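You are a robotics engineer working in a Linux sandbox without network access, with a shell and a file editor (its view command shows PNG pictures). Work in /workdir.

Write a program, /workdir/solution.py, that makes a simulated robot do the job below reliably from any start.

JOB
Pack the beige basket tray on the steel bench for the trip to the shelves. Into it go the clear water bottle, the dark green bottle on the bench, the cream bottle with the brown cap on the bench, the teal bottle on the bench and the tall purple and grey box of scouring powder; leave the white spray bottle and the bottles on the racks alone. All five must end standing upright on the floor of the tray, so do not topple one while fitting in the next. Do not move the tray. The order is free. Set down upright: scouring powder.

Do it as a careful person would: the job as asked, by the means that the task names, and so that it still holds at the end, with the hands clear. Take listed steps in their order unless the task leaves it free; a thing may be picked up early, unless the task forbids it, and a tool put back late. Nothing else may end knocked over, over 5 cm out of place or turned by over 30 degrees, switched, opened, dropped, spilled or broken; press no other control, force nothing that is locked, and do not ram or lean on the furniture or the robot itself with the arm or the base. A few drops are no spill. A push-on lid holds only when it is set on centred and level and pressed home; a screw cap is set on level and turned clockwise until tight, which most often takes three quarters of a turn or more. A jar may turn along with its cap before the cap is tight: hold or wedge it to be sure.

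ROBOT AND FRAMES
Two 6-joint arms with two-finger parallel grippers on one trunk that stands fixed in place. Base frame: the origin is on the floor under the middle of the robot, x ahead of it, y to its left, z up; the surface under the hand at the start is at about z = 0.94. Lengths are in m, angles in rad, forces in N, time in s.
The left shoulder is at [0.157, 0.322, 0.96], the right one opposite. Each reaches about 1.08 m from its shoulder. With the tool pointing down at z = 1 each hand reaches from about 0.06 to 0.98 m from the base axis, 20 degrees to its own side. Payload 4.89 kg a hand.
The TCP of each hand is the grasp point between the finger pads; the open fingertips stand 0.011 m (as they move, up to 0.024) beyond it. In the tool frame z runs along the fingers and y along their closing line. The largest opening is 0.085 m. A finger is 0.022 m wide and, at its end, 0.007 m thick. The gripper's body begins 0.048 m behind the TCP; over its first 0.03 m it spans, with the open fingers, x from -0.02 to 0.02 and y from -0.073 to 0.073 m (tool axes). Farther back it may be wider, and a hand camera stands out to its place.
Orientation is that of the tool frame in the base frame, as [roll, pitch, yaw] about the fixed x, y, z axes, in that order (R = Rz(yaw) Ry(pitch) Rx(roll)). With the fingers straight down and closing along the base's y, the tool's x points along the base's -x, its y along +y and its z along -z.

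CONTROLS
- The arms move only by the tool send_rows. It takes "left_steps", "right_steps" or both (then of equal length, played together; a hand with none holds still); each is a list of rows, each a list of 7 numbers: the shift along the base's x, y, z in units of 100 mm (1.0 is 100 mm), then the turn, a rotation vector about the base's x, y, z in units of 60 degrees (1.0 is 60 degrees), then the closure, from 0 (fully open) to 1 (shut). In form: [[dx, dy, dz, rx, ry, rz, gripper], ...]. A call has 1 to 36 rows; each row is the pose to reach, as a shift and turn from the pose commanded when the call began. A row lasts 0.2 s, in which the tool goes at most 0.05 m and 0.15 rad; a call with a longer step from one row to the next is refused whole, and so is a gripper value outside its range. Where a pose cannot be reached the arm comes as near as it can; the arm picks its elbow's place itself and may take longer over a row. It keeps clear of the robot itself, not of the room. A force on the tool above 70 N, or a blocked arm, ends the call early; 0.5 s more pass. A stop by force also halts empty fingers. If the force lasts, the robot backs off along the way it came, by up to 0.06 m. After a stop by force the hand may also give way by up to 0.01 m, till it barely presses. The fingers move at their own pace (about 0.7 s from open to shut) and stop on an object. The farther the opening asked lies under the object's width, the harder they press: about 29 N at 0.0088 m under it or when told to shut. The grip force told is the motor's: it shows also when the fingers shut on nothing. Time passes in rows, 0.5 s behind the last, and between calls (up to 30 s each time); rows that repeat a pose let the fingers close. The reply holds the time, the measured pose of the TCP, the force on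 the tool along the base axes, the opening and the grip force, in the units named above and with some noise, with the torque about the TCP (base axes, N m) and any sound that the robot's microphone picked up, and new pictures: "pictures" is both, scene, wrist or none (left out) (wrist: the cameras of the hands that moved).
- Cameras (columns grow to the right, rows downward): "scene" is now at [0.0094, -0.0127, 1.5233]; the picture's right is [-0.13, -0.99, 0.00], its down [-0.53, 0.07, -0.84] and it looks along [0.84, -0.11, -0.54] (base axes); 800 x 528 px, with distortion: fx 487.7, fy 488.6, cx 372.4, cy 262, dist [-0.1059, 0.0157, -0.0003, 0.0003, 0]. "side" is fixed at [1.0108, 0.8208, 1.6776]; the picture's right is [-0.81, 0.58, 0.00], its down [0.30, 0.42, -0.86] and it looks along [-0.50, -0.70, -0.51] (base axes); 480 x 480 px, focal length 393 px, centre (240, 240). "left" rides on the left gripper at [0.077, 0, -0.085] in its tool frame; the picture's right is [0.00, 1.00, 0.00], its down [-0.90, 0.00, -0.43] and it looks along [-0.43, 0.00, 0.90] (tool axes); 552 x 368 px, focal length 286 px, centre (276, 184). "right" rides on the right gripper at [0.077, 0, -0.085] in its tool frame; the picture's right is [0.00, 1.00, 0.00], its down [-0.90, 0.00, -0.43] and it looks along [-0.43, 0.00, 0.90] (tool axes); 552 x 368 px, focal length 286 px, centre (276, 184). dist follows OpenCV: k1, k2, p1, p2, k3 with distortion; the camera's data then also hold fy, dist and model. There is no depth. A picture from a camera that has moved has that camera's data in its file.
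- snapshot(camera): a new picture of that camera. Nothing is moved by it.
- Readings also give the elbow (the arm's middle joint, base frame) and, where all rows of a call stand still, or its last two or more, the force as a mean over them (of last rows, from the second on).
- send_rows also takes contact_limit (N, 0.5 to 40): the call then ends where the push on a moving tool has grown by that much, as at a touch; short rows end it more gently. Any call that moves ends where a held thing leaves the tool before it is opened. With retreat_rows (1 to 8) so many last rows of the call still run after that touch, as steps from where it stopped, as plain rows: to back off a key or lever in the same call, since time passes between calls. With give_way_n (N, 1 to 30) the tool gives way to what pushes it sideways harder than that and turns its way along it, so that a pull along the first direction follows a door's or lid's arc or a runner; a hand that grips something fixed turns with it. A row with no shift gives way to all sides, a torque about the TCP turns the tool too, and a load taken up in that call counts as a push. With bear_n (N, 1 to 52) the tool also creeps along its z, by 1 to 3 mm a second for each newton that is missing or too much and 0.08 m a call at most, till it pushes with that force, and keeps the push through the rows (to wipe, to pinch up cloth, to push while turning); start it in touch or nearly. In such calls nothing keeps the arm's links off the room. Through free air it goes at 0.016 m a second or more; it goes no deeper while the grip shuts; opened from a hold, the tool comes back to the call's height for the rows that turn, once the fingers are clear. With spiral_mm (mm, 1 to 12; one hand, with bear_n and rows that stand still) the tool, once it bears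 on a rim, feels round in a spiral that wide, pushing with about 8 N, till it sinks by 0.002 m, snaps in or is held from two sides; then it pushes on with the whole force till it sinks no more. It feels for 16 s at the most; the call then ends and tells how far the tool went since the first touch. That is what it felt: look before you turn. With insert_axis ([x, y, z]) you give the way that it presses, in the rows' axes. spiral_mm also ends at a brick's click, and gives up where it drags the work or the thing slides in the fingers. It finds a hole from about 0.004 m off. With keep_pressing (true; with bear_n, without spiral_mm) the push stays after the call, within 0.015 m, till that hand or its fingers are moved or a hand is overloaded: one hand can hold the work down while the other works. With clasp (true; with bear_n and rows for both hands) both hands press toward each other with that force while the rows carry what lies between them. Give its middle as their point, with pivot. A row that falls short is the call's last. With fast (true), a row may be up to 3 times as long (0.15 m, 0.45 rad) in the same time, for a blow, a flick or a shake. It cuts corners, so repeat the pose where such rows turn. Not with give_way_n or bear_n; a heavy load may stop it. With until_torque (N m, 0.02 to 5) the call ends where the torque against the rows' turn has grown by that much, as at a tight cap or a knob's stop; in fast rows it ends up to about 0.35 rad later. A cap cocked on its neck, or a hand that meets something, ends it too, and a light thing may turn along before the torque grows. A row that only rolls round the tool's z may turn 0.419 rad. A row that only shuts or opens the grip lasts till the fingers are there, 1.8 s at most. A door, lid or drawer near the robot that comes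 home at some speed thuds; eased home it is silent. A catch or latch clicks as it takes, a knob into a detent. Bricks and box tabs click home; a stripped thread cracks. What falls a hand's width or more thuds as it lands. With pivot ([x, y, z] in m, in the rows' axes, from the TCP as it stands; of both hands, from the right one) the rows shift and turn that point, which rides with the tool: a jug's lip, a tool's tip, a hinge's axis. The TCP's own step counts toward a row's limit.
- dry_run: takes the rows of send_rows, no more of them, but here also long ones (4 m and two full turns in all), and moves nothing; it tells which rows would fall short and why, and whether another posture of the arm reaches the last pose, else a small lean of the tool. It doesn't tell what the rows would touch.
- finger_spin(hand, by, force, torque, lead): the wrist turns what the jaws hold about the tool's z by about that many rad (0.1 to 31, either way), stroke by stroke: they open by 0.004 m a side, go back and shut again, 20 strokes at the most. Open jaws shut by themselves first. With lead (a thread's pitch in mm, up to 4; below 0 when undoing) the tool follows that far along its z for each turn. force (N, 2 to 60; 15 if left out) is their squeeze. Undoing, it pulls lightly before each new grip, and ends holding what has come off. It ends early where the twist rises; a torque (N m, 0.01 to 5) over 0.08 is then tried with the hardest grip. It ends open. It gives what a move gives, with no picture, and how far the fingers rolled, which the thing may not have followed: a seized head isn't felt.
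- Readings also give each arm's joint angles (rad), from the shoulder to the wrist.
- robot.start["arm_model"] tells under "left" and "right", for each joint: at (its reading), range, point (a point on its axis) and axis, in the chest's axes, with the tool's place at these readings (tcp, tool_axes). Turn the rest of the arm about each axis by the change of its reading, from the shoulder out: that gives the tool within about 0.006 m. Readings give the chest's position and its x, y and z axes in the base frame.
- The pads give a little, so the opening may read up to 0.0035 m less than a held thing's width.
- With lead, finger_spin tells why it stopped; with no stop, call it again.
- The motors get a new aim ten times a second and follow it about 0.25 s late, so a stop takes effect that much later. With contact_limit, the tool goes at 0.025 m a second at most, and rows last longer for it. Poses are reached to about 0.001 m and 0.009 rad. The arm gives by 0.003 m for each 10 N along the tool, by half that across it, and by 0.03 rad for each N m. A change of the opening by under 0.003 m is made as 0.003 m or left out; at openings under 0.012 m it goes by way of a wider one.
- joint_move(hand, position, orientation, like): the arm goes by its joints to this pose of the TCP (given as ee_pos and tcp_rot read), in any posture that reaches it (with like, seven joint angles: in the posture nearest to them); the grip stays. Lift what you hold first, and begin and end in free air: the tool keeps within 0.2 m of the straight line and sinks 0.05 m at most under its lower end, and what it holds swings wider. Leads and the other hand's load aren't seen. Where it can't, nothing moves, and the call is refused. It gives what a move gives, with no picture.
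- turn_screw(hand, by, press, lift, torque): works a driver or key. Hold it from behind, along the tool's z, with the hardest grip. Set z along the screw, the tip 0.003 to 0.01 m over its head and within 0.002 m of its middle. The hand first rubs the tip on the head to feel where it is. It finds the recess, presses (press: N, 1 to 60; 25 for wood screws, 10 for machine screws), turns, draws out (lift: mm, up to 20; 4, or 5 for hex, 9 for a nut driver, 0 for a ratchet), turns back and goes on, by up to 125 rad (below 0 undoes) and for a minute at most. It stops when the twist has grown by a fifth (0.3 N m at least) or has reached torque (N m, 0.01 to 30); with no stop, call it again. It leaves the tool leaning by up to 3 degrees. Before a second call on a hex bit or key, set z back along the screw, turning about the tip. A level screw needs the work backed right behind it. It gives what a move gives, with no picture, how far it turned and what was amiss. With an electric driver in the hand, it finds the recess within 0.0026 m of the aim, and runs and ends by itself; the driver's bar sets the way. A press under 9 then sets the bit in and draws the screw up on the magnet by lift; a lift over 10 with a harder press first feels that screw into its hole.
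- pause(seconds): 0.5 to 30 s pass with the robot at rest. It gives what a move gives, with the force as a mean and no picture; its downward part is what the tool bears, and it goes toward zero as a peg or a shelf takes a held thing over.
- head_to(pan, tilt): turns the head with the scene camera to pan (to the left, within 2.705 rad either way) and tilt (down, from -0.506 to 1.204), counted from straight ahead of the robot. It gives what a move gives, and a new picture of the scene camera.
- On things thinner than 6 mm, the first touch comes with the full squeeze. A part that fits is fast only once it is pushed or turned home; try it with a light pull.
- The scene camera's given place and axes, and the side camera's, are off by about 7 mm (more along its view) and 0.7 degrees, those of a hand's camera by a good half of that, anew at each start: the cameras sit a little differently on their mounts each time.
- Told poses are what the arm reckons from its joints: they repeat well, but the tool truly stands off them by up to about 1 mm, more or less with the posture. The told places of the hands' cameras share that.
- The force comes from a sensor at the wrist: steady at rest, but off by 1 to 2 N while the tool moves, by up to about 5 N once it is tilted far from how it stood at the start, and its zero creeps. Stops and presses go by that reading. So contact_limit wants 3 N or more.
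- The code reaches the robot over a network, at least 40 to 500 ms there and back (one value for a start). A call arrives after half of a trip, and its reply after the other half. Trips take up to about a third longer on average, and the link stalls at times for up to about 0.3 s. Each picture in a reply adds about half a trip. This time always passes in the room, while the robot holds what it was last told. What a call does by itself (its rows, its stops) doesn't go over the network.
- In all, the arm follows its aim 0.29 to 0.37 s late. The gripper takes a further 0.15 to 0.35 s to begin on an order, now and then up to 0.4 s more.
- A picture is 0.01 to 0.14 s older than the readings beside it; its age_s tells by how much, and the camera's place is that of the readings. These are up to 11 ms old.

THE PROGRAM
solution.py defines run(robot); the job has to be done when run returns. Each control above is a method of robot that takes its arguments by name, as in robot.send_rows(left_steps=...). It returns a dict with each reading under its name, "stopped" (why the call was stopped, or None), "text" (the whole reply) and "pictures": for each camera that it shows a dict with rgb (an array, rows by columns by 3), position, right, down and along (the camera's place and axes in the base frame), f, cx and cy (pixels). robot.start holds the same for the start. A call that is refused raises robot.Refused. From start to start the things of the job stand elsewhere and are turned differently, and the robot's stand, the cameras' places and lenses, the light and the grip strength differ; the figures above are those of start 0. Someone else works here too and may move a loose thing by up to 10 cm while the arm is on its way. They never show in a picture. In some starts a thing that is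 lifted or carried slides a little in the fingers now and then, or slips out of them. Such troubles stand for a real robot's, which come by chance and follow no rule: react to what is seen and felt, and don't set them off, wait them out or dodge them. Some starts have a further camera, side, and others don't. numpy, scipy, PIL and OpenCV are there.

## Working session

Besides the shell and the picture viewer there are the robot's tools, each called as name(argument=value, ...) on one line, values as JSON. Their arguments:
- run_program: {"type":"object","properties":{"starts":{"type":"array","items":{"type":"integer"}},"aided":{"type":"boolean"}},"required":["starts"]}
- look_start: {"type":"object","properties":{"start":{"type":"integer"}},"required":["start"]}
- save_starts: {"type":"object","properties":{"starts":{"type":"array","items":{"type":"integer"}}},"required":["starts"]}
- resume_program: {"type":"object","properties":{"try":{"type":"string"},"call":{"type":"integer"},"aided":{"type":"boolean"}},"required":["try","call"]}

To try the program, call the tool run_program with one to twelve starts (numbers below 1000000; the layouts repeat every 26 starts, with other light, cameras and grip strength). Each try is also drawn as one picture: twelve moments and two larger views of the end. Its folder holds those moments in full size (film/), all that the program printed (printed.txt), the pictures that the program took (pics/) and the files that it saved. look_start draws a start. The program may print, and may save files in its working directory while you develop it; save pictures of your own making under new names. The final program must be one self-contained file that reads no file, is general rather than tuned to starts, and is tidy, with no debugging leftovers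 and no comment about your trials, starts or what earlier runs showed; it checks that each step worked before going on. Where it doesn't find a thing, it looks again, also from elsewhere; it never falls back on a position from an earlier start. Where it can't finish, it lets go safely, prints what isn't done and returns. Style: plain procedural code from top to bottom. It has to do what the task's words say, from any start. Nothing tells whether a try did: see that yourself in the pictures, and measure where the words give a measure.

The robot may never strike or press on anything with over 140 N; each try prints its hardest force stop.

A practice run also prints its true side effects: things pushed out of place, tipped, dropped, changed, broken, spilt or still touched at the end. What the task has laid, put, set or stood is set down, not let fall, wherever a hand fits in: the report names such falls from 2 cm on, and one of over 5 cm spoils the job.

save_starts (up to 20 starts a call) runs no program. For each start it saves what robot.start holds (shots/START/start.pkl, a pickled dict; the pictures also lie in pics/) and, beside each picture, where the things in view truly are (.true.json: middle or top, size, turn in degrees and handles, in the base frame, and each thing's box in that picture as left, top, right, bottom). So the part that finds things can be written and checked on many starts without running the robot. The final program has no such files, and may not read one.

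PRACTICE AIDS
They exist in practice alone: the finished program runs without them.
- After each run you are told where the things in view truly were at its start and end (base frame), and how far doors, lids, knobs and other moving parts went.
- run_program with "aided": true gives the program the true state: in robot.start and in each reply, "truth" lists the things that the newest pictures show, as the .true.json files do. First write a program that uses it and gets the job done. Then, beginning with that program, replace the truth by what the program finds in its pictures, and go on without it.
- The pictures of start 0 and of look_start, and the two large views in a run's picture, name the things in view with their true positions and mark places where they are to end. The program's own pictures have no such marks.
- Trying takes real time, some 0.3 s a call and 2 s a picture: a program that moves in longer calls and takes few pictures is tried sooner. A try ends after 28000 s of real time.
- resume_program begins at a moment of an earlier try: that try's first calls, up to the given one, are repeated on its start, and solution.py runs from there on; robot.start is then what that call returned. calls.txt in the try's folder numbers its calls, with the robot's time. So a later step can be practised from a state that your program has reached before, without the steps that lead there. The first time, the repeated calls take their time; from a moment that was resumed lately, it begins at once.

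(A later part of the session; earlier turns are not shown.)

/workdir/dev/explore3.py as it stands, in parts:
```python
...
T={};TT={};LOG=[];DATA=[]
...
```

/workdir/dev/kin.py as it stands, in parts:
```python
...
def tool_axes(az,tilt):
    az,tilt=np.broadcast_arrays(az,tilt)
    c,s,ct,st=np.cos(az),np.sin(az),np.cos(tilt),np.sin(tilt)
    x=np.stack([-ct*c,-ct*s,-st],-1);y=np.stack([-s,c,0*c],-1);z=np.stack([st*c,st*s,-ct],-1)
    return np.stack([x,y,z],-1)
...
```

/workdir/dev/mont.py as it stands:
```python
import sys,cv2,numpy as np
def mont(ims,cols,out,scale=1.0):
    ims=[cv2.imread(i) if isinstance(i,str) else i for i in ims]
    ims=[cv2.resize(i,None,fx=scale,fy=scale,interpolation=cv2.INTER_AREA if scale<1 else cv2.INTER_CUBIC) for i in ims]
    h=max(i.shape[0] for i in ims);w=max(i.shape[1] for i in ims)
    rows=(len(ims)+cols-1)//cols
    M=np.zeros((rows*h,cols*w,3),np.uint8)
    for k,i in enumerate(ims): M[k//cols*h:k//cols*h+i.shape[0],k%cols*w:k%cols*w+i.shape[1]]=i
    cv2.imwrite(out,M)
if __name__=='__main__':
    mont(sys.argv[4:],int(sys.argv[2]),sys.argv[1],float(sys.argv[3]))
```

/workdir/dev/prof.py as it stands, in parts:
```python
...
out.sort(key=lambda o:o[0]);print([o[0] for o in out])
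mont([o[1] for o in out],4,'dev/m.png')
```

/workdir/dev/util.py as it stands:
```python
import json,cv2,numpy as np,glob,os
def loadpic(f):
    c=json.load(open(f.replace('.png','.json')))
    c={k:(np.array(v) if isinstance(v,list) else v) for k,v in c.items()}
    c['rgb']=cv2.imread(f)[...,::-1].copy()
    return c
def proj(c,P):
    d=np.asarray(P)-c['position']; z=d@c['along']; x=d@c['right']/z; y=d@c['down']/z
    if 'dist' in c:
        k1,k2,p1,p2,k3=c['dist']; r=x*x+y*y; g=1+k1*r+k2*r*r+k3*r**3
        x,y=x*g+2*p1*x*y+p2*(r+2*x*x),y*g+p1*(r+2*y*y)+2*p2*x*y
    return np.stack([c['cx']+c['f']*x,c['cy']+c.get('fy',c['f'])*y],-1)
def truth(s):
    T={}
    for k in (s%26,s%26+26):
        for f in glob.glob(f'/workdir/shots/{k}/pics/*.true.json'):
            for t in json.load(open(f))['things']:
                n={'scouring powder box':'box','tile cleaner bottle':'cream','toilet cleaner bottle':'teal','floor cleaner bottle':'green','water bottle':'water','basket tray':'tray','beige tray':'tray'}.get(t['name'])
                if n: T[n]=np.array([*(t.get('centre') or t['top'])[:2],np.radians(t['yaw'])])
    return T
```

run_program(starts=[3,4,8,9,10,11,13,14,15,16,33,59], aided=true)

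```text
start 3: the program ran to its end; ended at 157 s after 60 calls; force stops 0; side effects: none; picture: runs/005_start3/film.png
truly, at the start (base frame, m): scouring powder box middle [0.573, 0.295, 1.04], turned -69.0 degrees; beige tray top [0.65, -0.05, 0.943], turned -90.0 degrees; tile cleaner bottle middle [0.876, -0.189, 1.051], turned 180.0 degrees; toilet cleaner bottle middle [0.902, -0.422, 1.051], turned -144.0 degrees; floor cleaner bottle middle [0.726, -0.321, 1.051], turned 91.0 degrees; water bottle middle [0.462, 0.218, 1.046], turned 162.0 degrees; lid middle [0.462, 0.218, 1.15], turned 162.0 degrees; bottle cap middle [0.726, -0.321, 1.156], turned 91.0 degrees; basket tray middle [0.65, -0.05, 0.978], turned -90.0 degrees; bottle cap middle [0.876, -0.189, 1.156], turned 180.0 degrees; bottle cap middle [0.902, -0.422, 1.156], turned -144.0 degrees
truly, at the end (base frame, m): scouring powder box middle [0.591, 0.033, 1.043], turned -92.0 degrees; beige tray top [0.65, -0.05, 0.943], turned -90.0 degrees; tile cleaner bottle middle [0.589, -0.133, 1.054], turned -133.0 degrees; toilet cleaner bottle middle [0.712, -0.131, 1.054], turned -90.0 degrees; floor cleaner bottle middle [0.712, 0.032, 1.054], turned 89.0 degrees; water bottle middle [0.651, -0.049, 1.049], turned 150.0 degrees
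truly, parts that move: print key slides from 0 (shut) to 3 (open) mm: -0 at the start, -0 to -0 on the way, -0 at the end; printer switch turns from 8 (shut) to -8 (open) degrees: 8 at the start, 8 to 8 on the way, 8 at the end; price checker switch turns from 8 (shut) to -8 (open) degrees: 8 at the start, 8 to 8 on the way, 8 at the end; printer lid turns from 0 (shut) to 100 (open) degrees: -0 at the start, -0 to -0 on the way, -0 at the end; top drawer unit drawer slides from 0 (shut) to 465 (open) mm: 0 at the start, 0 to 0 on the way, 0 at the end

start 4: the program ran to its end; ended at 143 s after 60 calls; force stops 0; side effects: none; picture: runs/005_start4/film.png
truly, at the start (base frame, m): scouring powder box middle [0.805, 0.245, 1.04], turned 119.0 degrees; beige tray top [0.65, -0.05, 0.943], turned -90.0 degrees; tile cleaner bottle middle [0.94, -0.22, 1.051], turned 133.0 degrees; toilet cleaner bottle middle [0.759, -0.509, 1.051], turned -12.0 degrees; floor cleaner bottle middle [0.63, -0.529, 1.051], turned 52.0 degrees; water bottle middle [0.69, 0.193, 1.046], turned -83.0 degrees; bottle cap middle [0.63, -0.529, 1.156], turned 52.0 degrees; bottle cap middle [0.759, -0.509, 1.156], turned -12.0 degrees; basket tray middle [0.65, -0.05, 0.978], turned -90.0 degrees
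truly, at the end (base frame, m): scouring powder box middle [0.598, 0.026, 1.043], turned 82.0 degrees; beige tray top [0.65, -0.05, 0.943], turned -90.0 degrees; tile cleaner bottle middle [0.586, -0.132, 1.054], turned 115.0 degrees; toilet cleaner bottle middle [0.712, -0.131, 1.054], turned 53.0 degrees; floor cleaner bottle middle [0.711, 0.032, 1.054], turned 90.0 degrees; water bottle middle [0.648, -0.055, 1.049], turned -102.0 degrees
truly, parts that move: print key slides from 0 (shut) to 3 (open) mm: -0 at the start, -0 to -0 on the way, -0 at the end; printer switch turns from 8 (shut) to -8 (open) degrees: 8 at the start, 8 to 8 on the way, 8 at the end; price checker switch turns from 8 (shut) to -8 (open) degrees: 8 at the start, 8 to 8 on the way, 8 at the end; printer lid turns from 0 (shut) to 100 (open) degrees: -0 at the start, -0 to -0 on the way, -0 at the end; top drawer unit drawer slides from 0 (shut) to 465 (open) mm: 0 at the start, 0 to 0 on the way, 0 at the end

start 8: the program ran to its end; ended at 165 s after 77 calls; force stops 0; side effects: none; picture: runs/005_start8/film.png
truly, at the start (base frame, m): scouring powder box middle [0.531, 0.333, 1.04], turned -9.0 degrees; beige tray top [0.525, -0.022, 0.943], turned 4.0 degrees; tile cleaner bottle middle [0.884, 0.012, 1.051], turned 137.0 degrees; toilet cleaner bottle middle [0.689, -0.464, 1.051], turned -7.0 degrees; floor cleaner bottle middle [0.444, -0.37, 1.051], turned -57.0 degrees; water bottle middle [0.546, 0.217, 1.046], turned -12.0 degrees; lid middle [0.546, 0.217, 1.15], turned -12.0 degrees; bottle cap middle [0.444, -0.37, 1.156], turned -57.0 degrees; basket tray middle [0.525, -0.022, 0.978], turned 4.0 degrees
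truly, at the end (base frame, m): scouring powder box middle [0.448, -0.09, 1.043], turned -86.0 degrees; beige tray top [0.525, -0.022, 0.943], turned 4.0 degrees; tile cleaner bottle middle [0.611, -0.076, 1.054], turned 156.0 degrees; toilet cleaner bottle middle [0.6, 0.047, 1.054], turned 4.0 degrees; floor cleaner bottle middle [0.444, -0.37, 1.051], turned -57.0 degrees; water bottle middle [0.525, -0.022, 1.049], turned -33.0 degrees; bottle cap middle [0.444, -0.37, 1.156], turned -57.0 degrees
truly, parts that move: price checker switch turns from 8 (shut) to -8 (open) degrees: 8 at the start, 8 to 8 on the way, 8 at the end; print key slides from 0 (shut) to 3 (open) mm: -0 at the start, -0 to -0 on the way, -0 at the end; printer switch turns from 8 (shut) to -8 (open) degrees: 8 at the start, 8 to 8 on the way, 8 at the end; top drawer unit drawer slides from 0 (shut) to 465 (open) mm: 0 at the start, 0 to 0 on the way, 0 at the end

start 9: the program ran to its end; ended at 131 s after 57 calls; force stops 0; side effects: scouring powder tipped; picture: runs/005_start9/film.png
truly, at the start (base frame, m): scouring powder box middle [0.727, 0.283, 1.04], turned -157.0 degrees; beige tray top [0.582, -0.18, 0.943], turned 112.0 degrees; tile cleaner bottle middle [0.868, -0.226, 1.051], turned -166.0 degrees; toilet cleaner bottle middle [0.568, -0.601, 1.051], turned 43.0 degrees; floor cleaner bottle middle [0.539, -0.492, 1.051], turned -155.0 degrees; water bottle middle [0.407, 0.19, 1.046], turned -175.0 degrees; bottle cap middle [0.539, -0.492, 1.156], turned -155.0 degrees; lid middle [0.407, 0.19, 1.15], turned -175.0 degrees; bottle cap middle [0.568, -0.601, 1.156], turned 43.0 degrees; basket tray middle [0.582, -0.18, 0.978], turned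 112.0 degrees
truly, at the end (base frame, m): scouring powder box middle [0.557, 0.209, 0.977], turned -156.0 degrees; beige tray top [0.582, -0.18, 0.943], turned 112.0 degrees; tile cleaner bottle middle [0.555, -0.278, 1.054], turned 162.0 degrees; toilet cleaner bottle middle [0.67, -0.234, 1.054], turned 112.0 degrees; floor cleaner bottle middle [0.609, -0.082, 1.054], turned -80.0 degrees; water bottle middle [0.582, -0.179, 1.049], turned 169.0 degrees; bottle cap middle [0.555, -0.278, 1.159], turned 162.0 degrees
truly, parts that move: print key slides from 0 (shut) to 3 (open) mm: -0 at the start, -0 to -0 on the way, -0 at the end; printer switch turns from 8 (shut) to -8 (open) degrees: 8 at the start, 8 to 8 on the way, 8 at the end; price checker switch turns from 8 (shut) to -8 (open) degrees: 8 at the start, 8 to 8 on the way, 8 at the end; printer lid turns from 0 (shut) to 100 (open) degrees: -0 at the start, -0 to -0 on the way, -0 at the end; top drawer unit drawer slides from 0 (shut) to 465 (open) mm: 0 at the start, 0 to 0 on the way, 0 at the end

start 10: the program ran to its end; ended at 150 s after 60 calls; force stops 0; side effects: none; picture: runs/005_start10/film.png
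truly, at the start (base frame, m): scouring powder box middle [0.915, 0.209, 1.04], turned -68.0 degrees; beige tray top [0.595, -0.043, 0.943], turned 39.0 degrees; tile cleaner bottle middle [0.936, 0.031, 1.051], turned 140.0 degrees; toilet cleaner bottle middle [0.898, -0.203, 1.051], turned 94.0 degrees; floor cleaner bottle middle [0.572, -0.324, 1.051], turned 167.0 degrees; water bottle middle [0.501, 0.251, 1.046], turned -138.0 degrees; lid middle [0.501, 0.251, 1.15], turned -138.0 degrees; bottle cap middle [0.572, -0.324, 1.156], turned 167.0 degrees; basket tray middle [0.595, -0.043, 0.978], turned 39.0 degrees; bottle cap middle [0.898, -0.203, 1.156], turned 94.0 degrees
truly, at the end (base frame, m): scouring powder box middle [0.571, -0.145, 1.043], turned -141.0 degrees; beige tray top [0.595, -0.043, 0.943], turned 39.0 degrees; tile cleaner bottle middle [0.697, -0.04, 1.054], turned 94.0 degrees; toilet cleaner bottle middle [0.619, 0.057, 1.054], turned 85.0 degrees; floor cleaner bottle middle [0.492, -0.047, 1.054], turned -142.0 degrees; water bottle middle [0.595, -0.044, 1.049], turned -158.0 degrees
truly, parts that move: price checker switch turns from 8 (shut) to -8 (open) degrees: 8 at the start, 8 to 8 on the way, 8 at the end; print key slides from 0 (shut) to 3 (open) mm: -0 at the start, -0 to -0 on the way, -0 at the end; printer switch turns from 8 (shut) to -8 (open) degrees: 8 at the start, 8 to 8 on the way, 8 at the end; printer lid turns from 0 (shut) to 100 (open) degrees: -0 at the start, -0 to -0 on the way, -0 at the end; kitchen scale tare button slides from 0 (shut) to 2 (open) mm: -0 at the start, -0 to -0 on the way, -0 at the end

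start 11: the program ran to its end; ended at 156 s after 60 calls; force stops 0; side effects: none; picture: runs/005_start11/film.png
truly, at the start (base frame, m): scouring powder box middle [0.574, 0.395, 1.04], turned -30.0 degrees; beige tray top [0.65, -0.05, 0.943], turned -90.0 degrees; tile cleaner bottle middle [0.956, 0.058, 1.051], turned -106.0 degrees; toilet cleaner bottle middle [0.842, -0.426, 1.051], turned -79.0 degrees; floor cleaner bottle middle [0.488, -0.306, 1.051], turned 139.0 degrees; water bottle middle [0.553, 0.21, 1.046], turned 43.0 degrees; lid middle [0.553, 0.21, 1.15], turned 43.0 degrees; bottle cap middle [0.488, -0.306, 1.156], turned 139.0 degrees; basket tray middle [0.65, -0.05, 0.978], turned -90.0 degrees
truly, at the end (base frame, m): scouring powder box middle [0.589, 0.032, 1.043], turned -2.0 degrees; beige tray top [0.65, -0.05, 0.943], turned -90.0 degrees; tile cleaner bottle middle [0.587, -0.133, 1.054], turned -95.0 degrees; toilet cleaner bottle middle [0.71, -0.132, 1.054], turned -89.0 degrees; floor cleaner bottle middle [0.71, 0.034, 1.054], turned 126.0 degrees; water bottle middle [0.649, -0.05, 1.049], turned 27.0 degrees
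truly, parts that move: price checker switch turns from 8 (shut) to -8 (open) degrees: 8 at the start, 8 to 8 on the way, 8 at the end; print key slides from 0 (shut) to 3 (open) mm: -0 at the start, -0 to -0 on the way, -0 at the end; printer switch turns from 8 (shut) to -8 (open) degrees: 8 at the start, 8 to 8 on the way, 8 at the end; printer lid turns from 0 (shut) to 100 (open) degrees: -0 at the start, -0 to -0 on the way, -0 at the end; top drawer unit drawer slides from 0 (shut) to 465 (open) mm: 0 at the start, 0 to 0 on the way, 0 at the end

start 13: the program ran to its end; ended at 168 s after 60 calls; force stops 0; side effects: none; picture: runs/005_start13/film.png
truly, at the start (base frame, m): scouring powder box middle [0.694, 0.266, 1.04], turned -13.0 degrees; beige tray top [0.506, -0.008, 0.943], turned -175.0 degrees; tile cleaner bottle middle [0.884, 0.106, 1.051], turned -129.0 degrees; toilet cleaner bottle middle [0.861, -0.31, 1.051], turned -12.0 degrees; floor cleaner bottle middle [0.479, -0.273, 1.051], turned -68.0 degrees; water bottle middle [0.501, 0.248, 1.046], turned -91.0 degrees; bottle cap middle [0.479, -0.273, 1.156], turned -68.0 degrees; lid middle [0.501, 0.248, 1.15], turned -91.0 degrees; basket tray middle [0.506, -0.008, 0.978], turned -175.0 degrees; bottle cap middle [0.861, -0.31, 1.156], turned -12.0 degrees
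truly, at the end (base frame, m): scouring powder box middle [0.429, -0.079, 1.043], turned -85.0 degrees; beige tray top [0.506, -0.008, 0.943], turned -175.0 degrees; tile cleaner bottle middle [0.594, -0.063, 1.054], turned -175.0 degrees; toilet cleaner bottle middle [0.583, 0.061, 1.054], turned 5.0 degrees; floor cleaner bottle middle [0.418, 0.048, 1.054], turned 0.0 degrees; water bottle middle [0.506, -0.008, 1.049], turned -113.0 degrees
truly, parts that move: price checker switch turns from 8 (shut) to -8 (open) degrees: 8 at the start, 8 to 8 on the way, 8 at the end; print key slides from 0 (shut) to 3 (open) mm: -0 at the start, -0 to -0 on the way, -0 at the end; printer switch turns from 8 (shut) to -8 (open) degrees: 8 at the start, 8 to 8 on the way, 8 at the end; printer lid turns from 0 (shut) to 100 (open) degrees: -0 at the start, -0 to -0 on the way, -0 at the end; top drawer unit drawer slides from 0 (shut) to 465 (open) mm: 0 at the start, 0 to 0 on the way, 0 at the end

start 14: the program ran to its end; ended at 152 s after 60 calls; force stops 0; side effects: none; picture: runs/005_start14/film.png
truly, at the start (base frame, m): scouring powder box middle [0.756, 0.476, 1.04], turned -166.0 degrees; beige tray top [0.607, -0.007, 0.943], turned 62.0 degrees; tile cleaner bottle middle [0.928, 0.12, 1.051], turned 11.0 degrees; toilet cleaner bottle middle [0.772, -0.474, 1.051], turned -3.0 degrees; floor cleaner bottle middle [0.632, -0.428, 1.051], turned 80.0 degrees; water bottle middle [0.595, 0.299, 1.046], turned 2.0 degrees; lid middle [0.595, 0.299, 1.15], turned 2.0 degrees; bottle cap middle [0.632, -0.428, 1.156], turned 80.0 degrees; basket tray middle [0.607, -0.007, 0.978], turned 62.0 degrees; bottle cap middle [0.928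, 0.12, 1.156], turned 11.0 degrees; bottle cap middle [0.772, -0.474, 1.156], turned -3.0 degrees
truly, at the end (base frame, m): scouring powder box middle [0.624, -0.111, 1.043], turned 152.0 degrees; beige tray top [0.607, -0.007, 0.943], turned 62.0 degrees; tile cleaner bottle middle [0.699, 0.035, 1.054], turned 33.0 degrees; toilet cleaner bottle middle [0.593, 0.097, 1.054], turned 62.0 degrees; floor cleaner bottle middle [0.513, -0.05, 1.054], turned 85.0 degrees; water bottle middle [0.608, -0.007, 1.049], turned -23.0 degrees
truly, parts that move: price checker switch turns from 8 (shut) to -8 (open) degrees: 8 at the start, 8 to 8 on the way, 8 at the end; print key slides from 0 (shut) to 3 (open) mm: -0 at the start, -0 to -0 on the way, -0 at the end; printer switch turns from 8 (shut) to -8 (open) degrees: 8 at the start, 8 to 8 on the way, 8 at the end; top drawer unit drawer slides from 0 (shut) to 465 (open) mm: 0 at the start, 0 to 0 on the way, 0 at the end

start 15: the program ran to its end; ended at 152 s after 70 calls; force stops 0; side effects: none; picture: runs/005_start15/film.png
truly, at the start (base frame, m): scouring powder box middle [0.782, 0.41, 1.04], turned 75.0 degrees; beige tray top [0.541, 0.135, 0.943], turned 100.0 degrees; tile cleaner bottle middle [0.848, 0.043, 1.051], turned -37.0 degrees; toilet cleaner bottle middle [0.674, -0.293, 1.051], turned -74.0 degrees; floor cleaner bottle middle [0.425, -0.349, 1.051], turned -30.0 degrees; water bottle middle [0.489, 0.482, 1.046], turned -148.0 degrees; lid middle [0.489, 0.482, 1.15], turned -148.0 degrees; bottle cap middle [0.425, -0.349, 1.156], turned -30.0 degrees; basket tray middle [0.541, 0.135, 0.978], turned 100.0 degrees; bottle cap middle [0.674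, -0.293, 1.156], turned -74.0 degrees
truly, at the end (base frame, m): scouring powder box middle [0.468, 0.206, 1.043], turned 97.0 degrees; beige tray top [0.541, 0.135, 0.943], turned 100.0 degrees; tile cleaner bottle middle [0.494, 0.043, 1.054], turned -80.0 degrees; toilet cleaner bottle middle [0.616, 0.066, 1.054], turned -77.0 degrees; floor cleaner bottle middle [0.425, -0.349, 1.051], turned -30.0 degrees; water bottle middle [0.542, 0.137, 1.049], turned 174.0 degrees; bottle cap middle [0.425, -0.349, 1.156], turned -30.0 degrees
truly, parts that move: price checker switch turns from 8 (shut) to -8 (open) degrees: 8 at the start, 8 to 8 on the way, 8 at the end; print key slides from 0 (shut) to 3 (open) mm: -0 at the start, -0 to -0 on the way, -0 at the end; printer switch turns from 8 (shut) to -8 (open) degrees: 8 at the start, 8 to 8 on the way, 8 at the end; printer lid turns from 0 (shut) to 100 (open) degrees: -0 at the start, -0 to -0 on the way, -0 at the end; kitchen scale tare button slides from 0 (shut) to 2 (open) mm: -0 at the start, -0 to -0 on the way, -0 at the end; top drawer unit drawer slides from 0 (shut) to 465 (open) mm: 0 at the start, 0 to 0 on the way, 0 at the end

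start 16: the program ran to its end; ended at 149 s after 60 calls; force stops 0; side effects: none; picture: runs/005_start16/film.png
truly, at the start (base frame, m): scouring powder box middle [0.844, 0.432, 1.04], turned -98.0 degrees; beige tray top [0.5, -0.046, 0.943], turned -1.0 degrees; tile cleaner bottle middle [0.796, -0.025, 1.051], turned 7.0 degrees; toilet cleaner bottle middle [0.775, -0.203, 1.051], turned -34.0 degrees; floor cleaner bottle middle [0.607, -0.284, 1.051], turned 150.0 degrees; water bottle middle [0.627, 0.489, 1.046], turned -69.0 degrees; bottle cap middle [0.607, -0.284, 1.156], turned 150.0 degrees; bottle cap middle [0.775, -0.203, 1.156], turned -34.0 degrees; basket tray middle [0.5, -0.046, 0.978], turned -1.0 degrees; bottle cap middle [0.796, -0.025, 1.156], turned 7.0 degrees; lid middle [0.627, 0.489, 1.15], turned -69.0 degrees
truly, at the end (base frame, m): scouring powder box middle [0.418, -0.109, 1.043], turned -180.0 degrees; beige tray top [0.5, -0.046, 0.943], turned -1.0 degrees; tile cleaner bottle middle [0.581, -0.109, 1.054], turned -2.0 degrees; toilet cleaner bottle middle [0.584, 0.015, 1.054], turned -1.0 degrees; floor cleaner bottle middle [0.419, 0.019, 1.054], turned 178.0 degrees; water bottle middle [0.5, -0.047, 1.049], turned -123.0 degrees
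truly, parts that move: price checker switch turns from 8 (shut) to -8 (open) degrees: 8 at the start, 8 to 8 on the way, 8 at the end; print key slides from 0 (shut) to 3 (open) mm: -0 at the start, -0 to -0 on the way, -0 at the end; printer switch turns from 8 (shut) to -8 (open) degrees: 8 at the start, 8 to 8 on the way, 8 at the end; printer lid turns from 0 (shut) to 100 (open) degrees: -0 at the start, -0 to -0 on the way, -0 at the end; top drawer unit drawer slides from 0 (shut) to 465 (open) mm: 0 at the start, 0 to 0 on the way, 0 at the end

start 33: the program ran to its end; ended at 147 s after 60 calls; force stops 0; side effects: none; picture: runs/005_start33/film.png
truly, at the start (base frame, m): scouring powder box middle [0.78, 0.183, 1.04], turned -21.0 degrees; beige tray top [0.569, -0.082, 0.943], turned 2.0 degrees; tile cleaner bottle middle [0.897, 0.034, 1.051], turned -116.0 degrees; toilet cleaner bottle middle [0.733, -0.392, 1.051], turned 156.0 degrees; floor cleaner bottle middle [0.595, -0.286, 1.051], turned 1.0 degrees; water bottle middle [0.47, 0.316, 1.046], turned -69.0 degrees; bottle cap middle [0.595, -0.286, 1.156], turned 1.0 degrees; lid middle [0.47, 0.316, 1.15], turned -69.0 degrees; bottle cap middle [0.733, -0.392, 1.156], turned 156.0 degrees; basket tray middle [0.569, -0.082, 0.978], turned 2.0 degrees
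truly, at the end (base frame, m): scouring powder box middle [0.489, -0.15, 1.043], turned -87.0 degrees; beige tray top [0.569, -0.082, 0.943], turned 2.0 degrees; tile cleaner bottle middle [0.653, -0.142, 1.054], turned -169.0 degrees; toilet cleaner bottle middle [0.649, -0.016, 1.054], turned -179.0 degrees; floor cleaner bottle middle [0.485, -0.022, 1.054], turned 2.0 degrees; water bottle middle [0.569, -0.082, 1.049], turned -99.0 degrees
truly, parts that move: price checker switch turns from 8 (shut) to -8 (open) degrees: 8 at the start, 8 to 8 on the way, 8 at the end; print key slides from 0 (shut) to 3 (open) mm: -0 at the start, -0 to -0 on the way, -0 at the end; printer switch turns from 8 (shut) to -8 (open) degrees: 8 at the start, 8 to 8 on the way, 8 at the end; top drawer unit drawer slides from 0 (shut) to 465 (open) mm: 0 at the start, 0 to 0 on the way, 0 at the end; kitchen scale tare button slides from 0 (shut) to 2 (open) mm: -0 at the start, -0 to -0 on the way, -0 at the end

start 59: the program ran to its end; ended at 185 s after 67 calls; force stops 0; side effects: none; picture: runs/005_start59/film.png
truly, at the start (base frame, m): scouring powder box middle [0.78, 0.183, 1.04], turned -21.0 degrees; beige tray top [0.569, -0.082, 0.943], turned 2.0 degrees; tile cleaner bottle middle [0.897, 0.034, 1.051], turned -116.0 degrees; toilet cleaner bottle middle [0.733, -0.392, 1.051], turned 156.0 degrees; floor cleaner bottle middle [0.595, -0.286, 1.051], turned 1.0 degrees; water bottle middle [0.47, 0.316, 1.046], turned -69.0 degrees; lid middle [0.47, 0.316, 1.15], turned -69.0 degrees; bottle cap middle [0.595, -0.286, 1.156], turned 1.0 degrees; basket tray middle [0.569, -0.082, 0.978], turned 2.0 degrees; bottle cap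 middle [0.897, 0.034, 1.156], turned -116.0 degrees
truly, at the end (base frame, m): scouring powder box middle [0.489, -0.149, 1.043], turned -87.0 degrees; beige tray top [0.569, -0.082, 0.943], turned 2.0 degrees; tile cleaner bottle middle [0.653, -0.142, 1.054], turned -169.0 degrees; toilet cleaner bottle middle [0.648, -0.017, 1.054], turned -178.0 degrees; floor cleaner bottle middle [0.485, -0.022, 1.054], turned 2.0 degrees; water bottle middle [0.569, -0.084, 1.049], turned -98.0 degrees
truly, parts that move: price checker switch turns from 8 (shut) to -8 (open) degrees: 8 at the start, 8 to 8 on the way, 8 at the end; print key slides from 0 (shut) to 3 (open) mm: -0 at the start, -0 to -0 on the way, -0 at the end; printer switch turns from 8 (shut) to -8 (open) degrees: 8 at the start, 8 to 8 on the way, 8 at the end; top drawer unit drawer slides from 0 (shut) to 465 (open) mm: 0 at the start, 0 to 0 on the way, 0 at the end; kitchen scale tare button slides from 0 (shut) to 2 (open) mm: -0 at the start, -0 to -0 on the way, -0 at the end
```

```bash
cd /workdir; for d in runs/005_start*; do echo "== $d"; grep -v -E "changed by as much|  low |  free " $d/log.txt | cut -c1-200 | head -12;  grep "  low " $d/log.txt | sed -E 's/.*low (\w+) .* (-[0-9]+)\.\].*tilt=(.*)/\1 \2 \3/' | tr '\n' ';'; echo; done; grep -A3 SLIP runs/005_start{9,59}/log.txt | cut -c1-250
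```

```text
== runs/005_start10
cream -111 0;teal -112 0;box -83 1;green -111 0;water -107 0;
== runs/005_start11
cream -111 0;teal -112 0;box -83 1;green -114 1;water -108 0;
== runs/005_start13
cream -110 0;teal -112 0;box -83 1;green -113 0;water -107 0;
== runs/005_start14
cream -110 0;teal -113 0;box -83 1;green -113 0;water -107 0;
== runs/005_start15
   stopped 6 None [ 0.0045 -0.02    0.021 ] 
   stopped 7 None [-0.0413 -0.0291  0.1099] 
   stopped 3 None [-0.041  -0.0284  0.109 ] 
SLIP green lift 94.7
   stopped 6 None [ 0.0051 -0.0196  0.0205] 
   stopped 7 None [-0.0405 -0.028   0.1092] 
   stopped 3 None [-0.0398 -0.0282  0.1073] 
SLIP green lift 106.3
   stopped 6 None [ 0.0046 -0.0193  0.0201] 
   stopped 7 None [-0.0413 -0.0284  0.1105] 
   stopped 3 None [-0.0413 -0.0284  0.1094] 
SLIP green lift 119.4
cream -110 0;teal -112 0;box -85 1;water -108 0;
== runs/005_start16
cream -114 0;teal -112 0;box -83 1;green -113 0;water -108 0;
== runs/005_start3
cream -111 0;teal -112 0;box -84 0;green -113 0;water -109 0;
== runs/005_start33
cream -110 0;teal -113 0;box -82 0;green -112 0;water -106 0;
== runs/005_start4
   stopped 6 None [-0.0061 -0.0008  0.014 ] 
   stopped 1 stopped in row 3 (left hand): the arm was blocked (hand on something outside); the commanded pose is now the measured one [ 0.0104 -0.0014  0.0218] 
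cream -110 1;teal -113 0;box -96 3;green -113 0;water -108 1;
== runs/005_start59
   stopped 6 stopped in row 6 (left hand): the held thing left the tool; the commanded pose is now the measured one [ 0.0001 -0.0001 -0.0158] 
SLIP cream lift 23.7
cream -111 0;teal -112 0;box -86 1;green -111 0;water -108 0;
== runs/005_start8
   stopped 6 stopped in row 5 (right hand): the held thing left the tool; the commanded pose is now the measured one [-0.0006 -0.0003 -0.0194] 
SLIP teal lift 45.9
   stopped 6 None [ 0.0014 -0.0096  0.0117] 
   stopped 6 None [-0.0428 -0.0151  0.0975] 
   stopped 3 None [-0.0404 -0.0141  0.0918] 
SLIP green lift 110.5
   stopped 6 None [ 0.0019 -0.01    0.0121] 
   stopped 6 None [-0.0432 -0.0158  0.0974] 
   stopped 3 None [-0.0411 -0.0147  0.092 ] 
SLIP green lift 121.9
   stopped 6 None [ 0.002  -0.0098  0.0127] 
   stopped 6 None [-0.0436 -0.015   0.0982] 
cream -110 0;teal -113 0;box -99 1;water -108 0;
== runs/005_start9
   stopped 7 stopped in row 6 (left hand): the held thing left the tool; the commanded pose is now the measured one [ 0.0107  0.0052 -0.0235] 
SLIP box high 69.2
LYING box {'name': 'scouring powder box', 'centre': [0.557, 0.209, 0.977], 'size': [0.075, 0.075, 0.2], 'yaw': -156.0, 'tilt': 90, 'foot_top_z': [0.94, 1.015]}
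cream -111 0;teal -112 0;green -112 0;water -107 0;
runs/005_start9/log.txt:SLIP box high 69.2
runs/005_start9/log.txt-  free box t=75.9 w=0.0853 d=[ 137. -331. -463.] c=[0.557, 0.209, 0.977] z=0.94 yaw=-156.0 tilt=90
runs/005_start9/log.txt-LYING box {'name': 'scouring powder box', 'centre': [0.557, 0.209, 0.977], 'size': [0.075, 0.075, 0.2], 'yaw': -156.0, 'tilt': 90, 'foot_top_z': [0.94, 1.015]}
runs/005_start9/log.txt-  low green t=93.3 w=0.0321 d=[   3.    5. -112.] c=[0.609, -0.081, 1.086] z=0.975 yaw=-80.0 tilt=0
--
runs/005_start59/log.txt:SLIP cream lift 23.7
runs/005_start59/log.txt-  free cream t=31.6 w=0.0592 d=[ 474. -506. -389.] c=[0.894, 0.033, 1.051] z=0.94 yaw=-117.0 tilt=0
runs/005_start59/log.txt-  low cream t=51.8 w=0.032 d=[   1.   -8. -111.] c=[0.653, -0.142, 1.085] z=0.974 yaw=-170.0 tilt=0
runs/005_start59/log.txt-   stopped 10 stopped in row 10 (left hand): the force on the tool changed by as much as was asked; the commanded pose now lies on the row's line, as far along as the tool got [ 0.0004 -0.0003  0.0062] 
```

```bash
cd /workdir; ls runs/005_start9/pics | grep png | tr '\n' ' '; cat > dev/prof2.py <<'E'
import sys;sys.path.insert(0,'dev')
from util import *; from mont import mont
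cands=[]
for d in glob.glob('runs/00[345]_start*'):
    s=int(d.split('start')[1]);T=truth(s)
    for f in sorted(glob.glob(d+'/pics/*.png')):
        k=int(os.path.basename(f)[:3])
        if k>12 and '003_' not in d: continue
        c=json.load(open(f.replace('.png','.json')));t=T['cream'];v=np.array([*t[:2],1.05])-c['position']
        ang=abs(np.sin(np.arctan2(v[1],v[0])-t[2]))
        if ang>0.97 and v@c['along']/np.linalg.norm(v)>0.85 and abs(v[2])<0.8*np.hypot(*v[:2]): cands.append((np.linalg.norm(v)/c['f'],f,t))
cands.sort(key=lambda c:c[0]);out=[]
for _,f,t in cands[:4]:
    c=loadpic(f);print(f)
    u,v=np.meshgrid(np.arange(-0.07,0.07,1/3000),np.arange(0.24,-0.01,-1/3000))
    P=np.array([t[0],t[1],0.94])+u[...,None]*[np.cos(t[2]),np.sin(t[2]),0]+v[...,None]*[0,0,1]
    m=proj(c,P).astype('f4')-0.5
    im=cv2.remap(c['rgb'][...,::-1],m[...,0],m[...,1],cv2.INTER_CUBIC)
    for a in range(-60,61,10): im[:,210+a*3]=im[:,210+a*3]*0.6+np.array([0,0,100 if a%50 else 0])
    for a in range(0,240,10):
        im[720-a*3]=im[720-a*3]*0.6+np.array([0,0,100 if a%50 else 0])
        cv2.putText(im,str(a),(0,720-a*3),0,0.4,(0,255,255))
    out.append(im)
mont(out,4,'dev/m.png')
E
python3 dev/prof2.py; python3 dev/mont.py dev/m2.png 3 0.8 $(ls runs/005_start9/pics/*.png | grep -v 000_ | head -9)
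```

```text
000_left.png 000_right.png 000_scene.png 000_side.png 002_left.png 004_right.png 006_scene.png 007_right.png 008_right.png 015_right.png 020_scene.png 021_right.png 022_right.png 029_right.png 034_scene.png 035_left.png 036_left.png 044_left.png 044_scene.png 045_right.png 046_right.png 053_right.png 058_scene.png 059_left.png 060_left.png 067_left.png 072_left.png 072_scene.png runs/004_start2/pics/000_side.png
runs/005_start9/pics/000_side.png
runs/003_start1/pics/021_scene.png
runs/003_start1/pics/031_scene.png
```

View /workdir/dev/m.png

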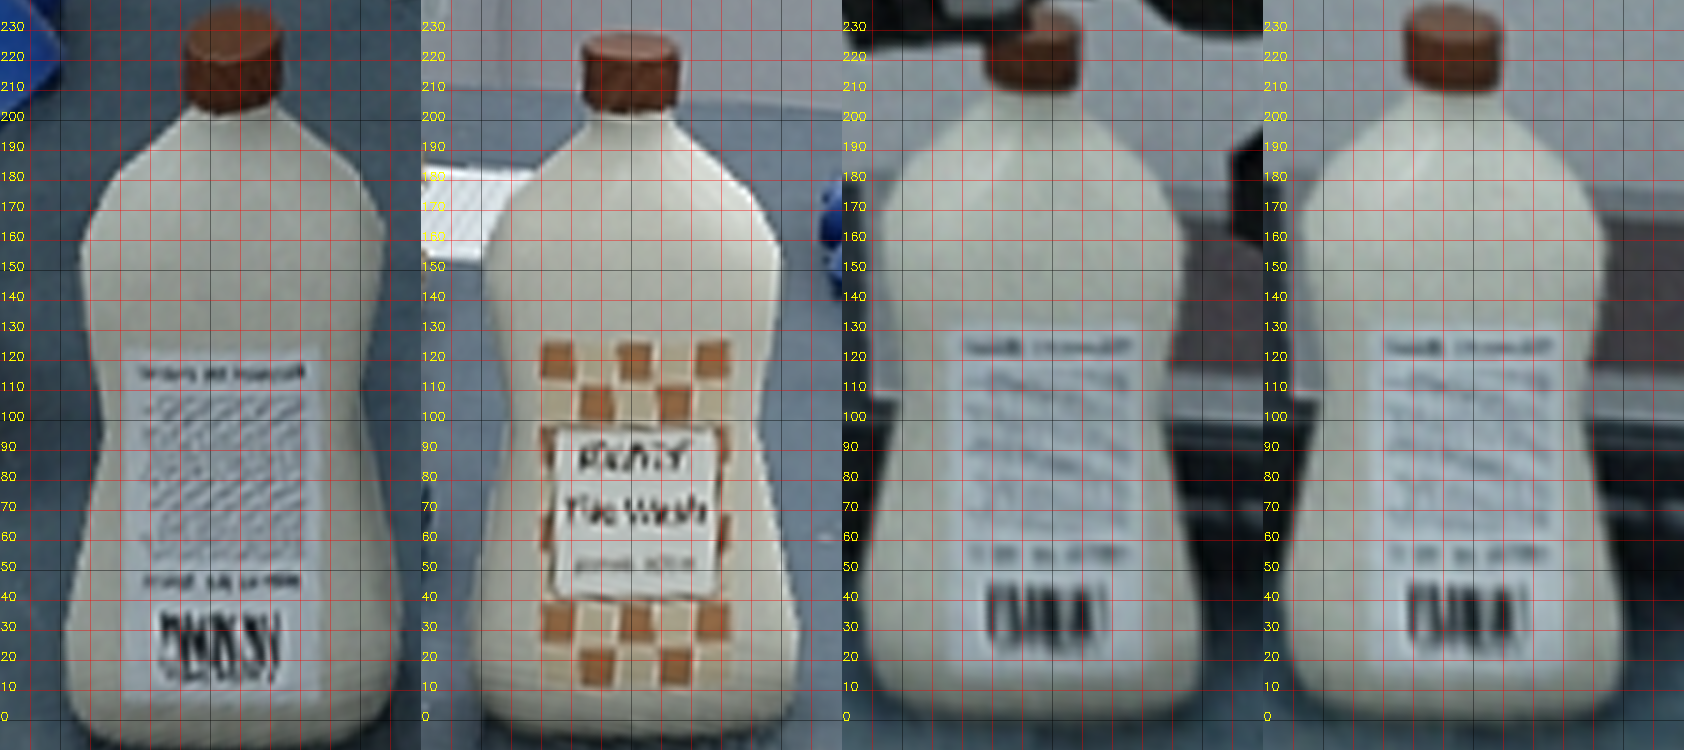

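View /workdir/dev/m2.png

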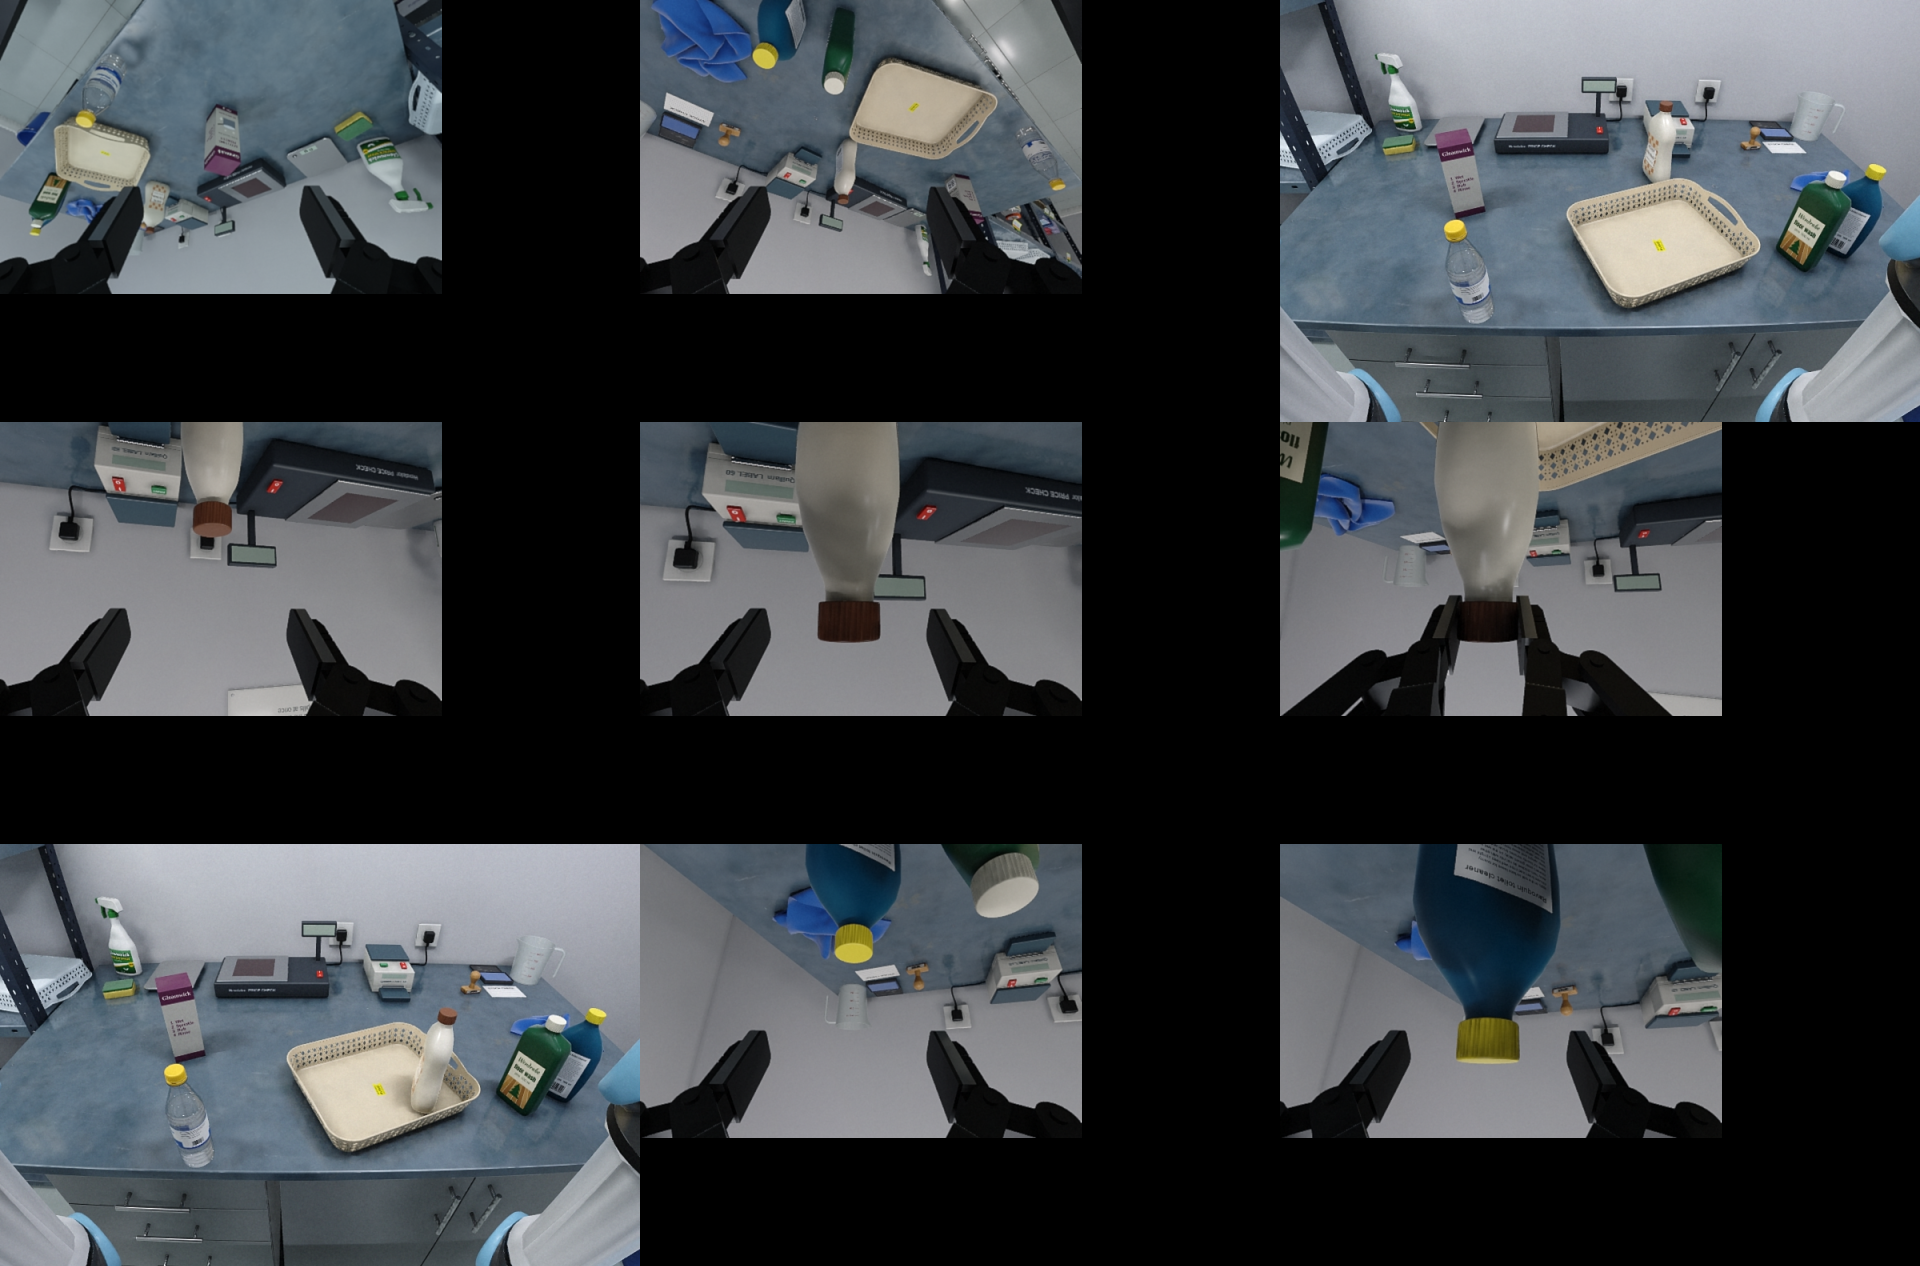

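```bash
cd /workdir; cat > dev/explore4.py <<'E'
def run(robot):
    h='right';p0=np.array(robot.start[h+'_ee_pos']);R0=Rot.from_euler('xyz',robot.start[h+'_tcp_rot']).as_matrix()
    out=[]
    for z in (1.0,1.12,1.3):
      for tilt in (-0.5,0,0.4,0.8,1.15,1.5):
        for d in (-1.57,-1.0,-0.5,0,0.5,1.0,1.57):
            R=tool_axes(d,tilt);rv=Rot.from_matrix(R@R0.T).as_rotvec()/(np.pi/3)
            ps=[np.array([0.06+r,-0.42,z]) for r in np.arange(0.66,0.2,-0.02)]
            try: r=robot.dry_run(right_steps=[[*map(float,(p-p0)*10),*map(float,rv),0.0] for p in ps])
            except robot.Refused as e: r={'text':'REF '+str(e)}
            out.append((z,tilt,d,ps,r))
    pickle.dump(out,open('dry.pkl','wb'))
    print(out[24][4])
E
(sed '/^if __name__/,$d' dev/kin.py; cat dev/explore4.py) > solution.py
```

```text
(no output)
```

run_program(starts=[0], aided=true)

```text
start 0: the program ran to its end; ended at 30 s after 126 calls; force stops 0; side effects: none; picture: runs/006_start0/film.png
truly, at the start (base frame, m): scouring powder box middle [0.866, 0.297, 1.04], turned 0.0 degrees; beige tray top [0.744, -0.136, 0.943], turned 51.0 degrees; tile cleaner bottle middle [0.829, 0.18, 1.051], turned 173.0 degrees; toilet cleaner bottle middle [0.77, -0.48, 1.051], turned 158.0 degrees; floor cleaner bottle middle [0.559, -0.566, 1.051], turned -171.0 degrees; water bottle middle [0.473, 0.282, 1.046], turned 2.0 degrees; bottle cap middle [0.559, -0.566, 1.156], turned -171.0 degrees; bottle cap middle [0.77, -0.48, 1.156], turned 158.0 degrees; lid middle [0.473, 0.282, 1.15], turned 2.0 degrees; basket tray middle [0.744, -0.136, 0.978], turned 51.0 degrees
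truly, at the end (base frame, m): scouring powder box middle [0.866, 0.297, 1.04], turned 0.0 degrees; beige tray top [0.744, -0.136, 0.943], turned 51.0 degrees; tile cleaner bottle middle [0.829, 0.18, 1.051], turned 173.0 degrees; toilet cleaner bottle middle [0.77, -0.48, 1.051], turned 158.0 degrees; floor cleaner bottle middle [0.559, -0.566, 1.051], turned -171.0 degrees; water bottle middle [0.473, 0.282, 1.046], turned 2.0 degrees; bottle cap middle [0.559, -0.566, 1.156], turned -171.0 degrees; bottle cap middle [0.77, -0.48, 1.156], turned 158.0 degrees; lid middle [0.473, 0.282, 1.15], turned 2.0 degrees; basket tray middle [0.744, -0.136, 0.978], turned 51.0 degrees
{'stopped': None, 'text': "right hand would fall short: row 17, 18, 19, 20, 21, 22, 23 (row 17: the arm would meet the robot's body; short by 0.018 m and 0.0 rad; no clear posture reaches the last pose from here; it does with the tool turned by [-0.367, 0.0, -0.384] rad about the base axes)", 'right hand would fall short': "row 17, 18, 19, 20, 21, 22, 23 (row 17: the arm would meet the robot's body; short by 0.018 m and 0.0 rad; no clear posture reaches the last pose from here; it does with the tool turned by [-0.367, 0.0, -0.384] rad about the base axes)", 'truth': [{'name': 'scouring powder box', 'centre': [0.866, 0.297, 1.04], 'size': [0.075, 0.075, 0.2], 'yaw': 0.0, 'tilt': 0, 'foot_top_z': [0.94, 1.14]}, {'name': 'beige tray', 'top': [0.744, -0.136, 0.943], 'size': [0.294, 0.234], 'yaw': 51.0}, {'name': 'tile cleaner bottle', 'centre': [0.829, 0.18, 1.051], 'size': [0.111, 0.054, 0.222], 'yaw': 173.0, 'tilt': 0, 'foot_top_z': [0.94, 1.162]}, {'name': 'toilet cleaner bottle', 'centre': [0.77, -0.48, 1.051], 'size': [0.099, 0.051, 0.222], 'yaw': 158.0, 'tilt': 0, 'foot_top_z': [0.94, 1.162]},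 {'name': 'floor cleaner bottle', 'centre': [0.559, -0.566, 1.051], 'size': [0.087, 0.046, 0.222], 'yaw': -171.0, 'tilt': 0, 'foot_top_z': [0.94, 1.162]}, {'name': 'water bottle', 'centre': [0.473, 0.282, 1.046], 'size': [0.064, 0.064, 0.213], 'yaw': 2.0, 'tilt': 0, 'foot_top_z': [0.94, 1.153]}, {'name': 'bottle cap', 'centre': [0.559, -0.566, 1.156], 'size': [0.032, 0.032, 0.019], 'yaw': -171.0, 'tilt': 0, 'foot_top_z': [1.146, 1.165]}, {'name': 'bottle cap', 'centre': [0.77, -0.48, 1.156], 'size': [0.032, 0.032, 0.019], 'yaw': 158.0, 'tilt': 0, 'foot_top_z': [1.146, 1.165]}, {'name': 'lid', 'centre': [0.473, 0.282, 1.15], 'size': [0.032, 0.032, 0.013], 'yaw': 2.0, 'tilt': 0, 'foot_top_z': [1.143, 1.156]}, {'name': 'basket tray', 'centre': [0.744, -0.136, 0.978], 'size': [0.362, 0.294, 0.076], 'yaw': 51.0, 'tilt': 0, 'foot_top_z': [0.94, 1.016]}], 'pictures': {}}
```

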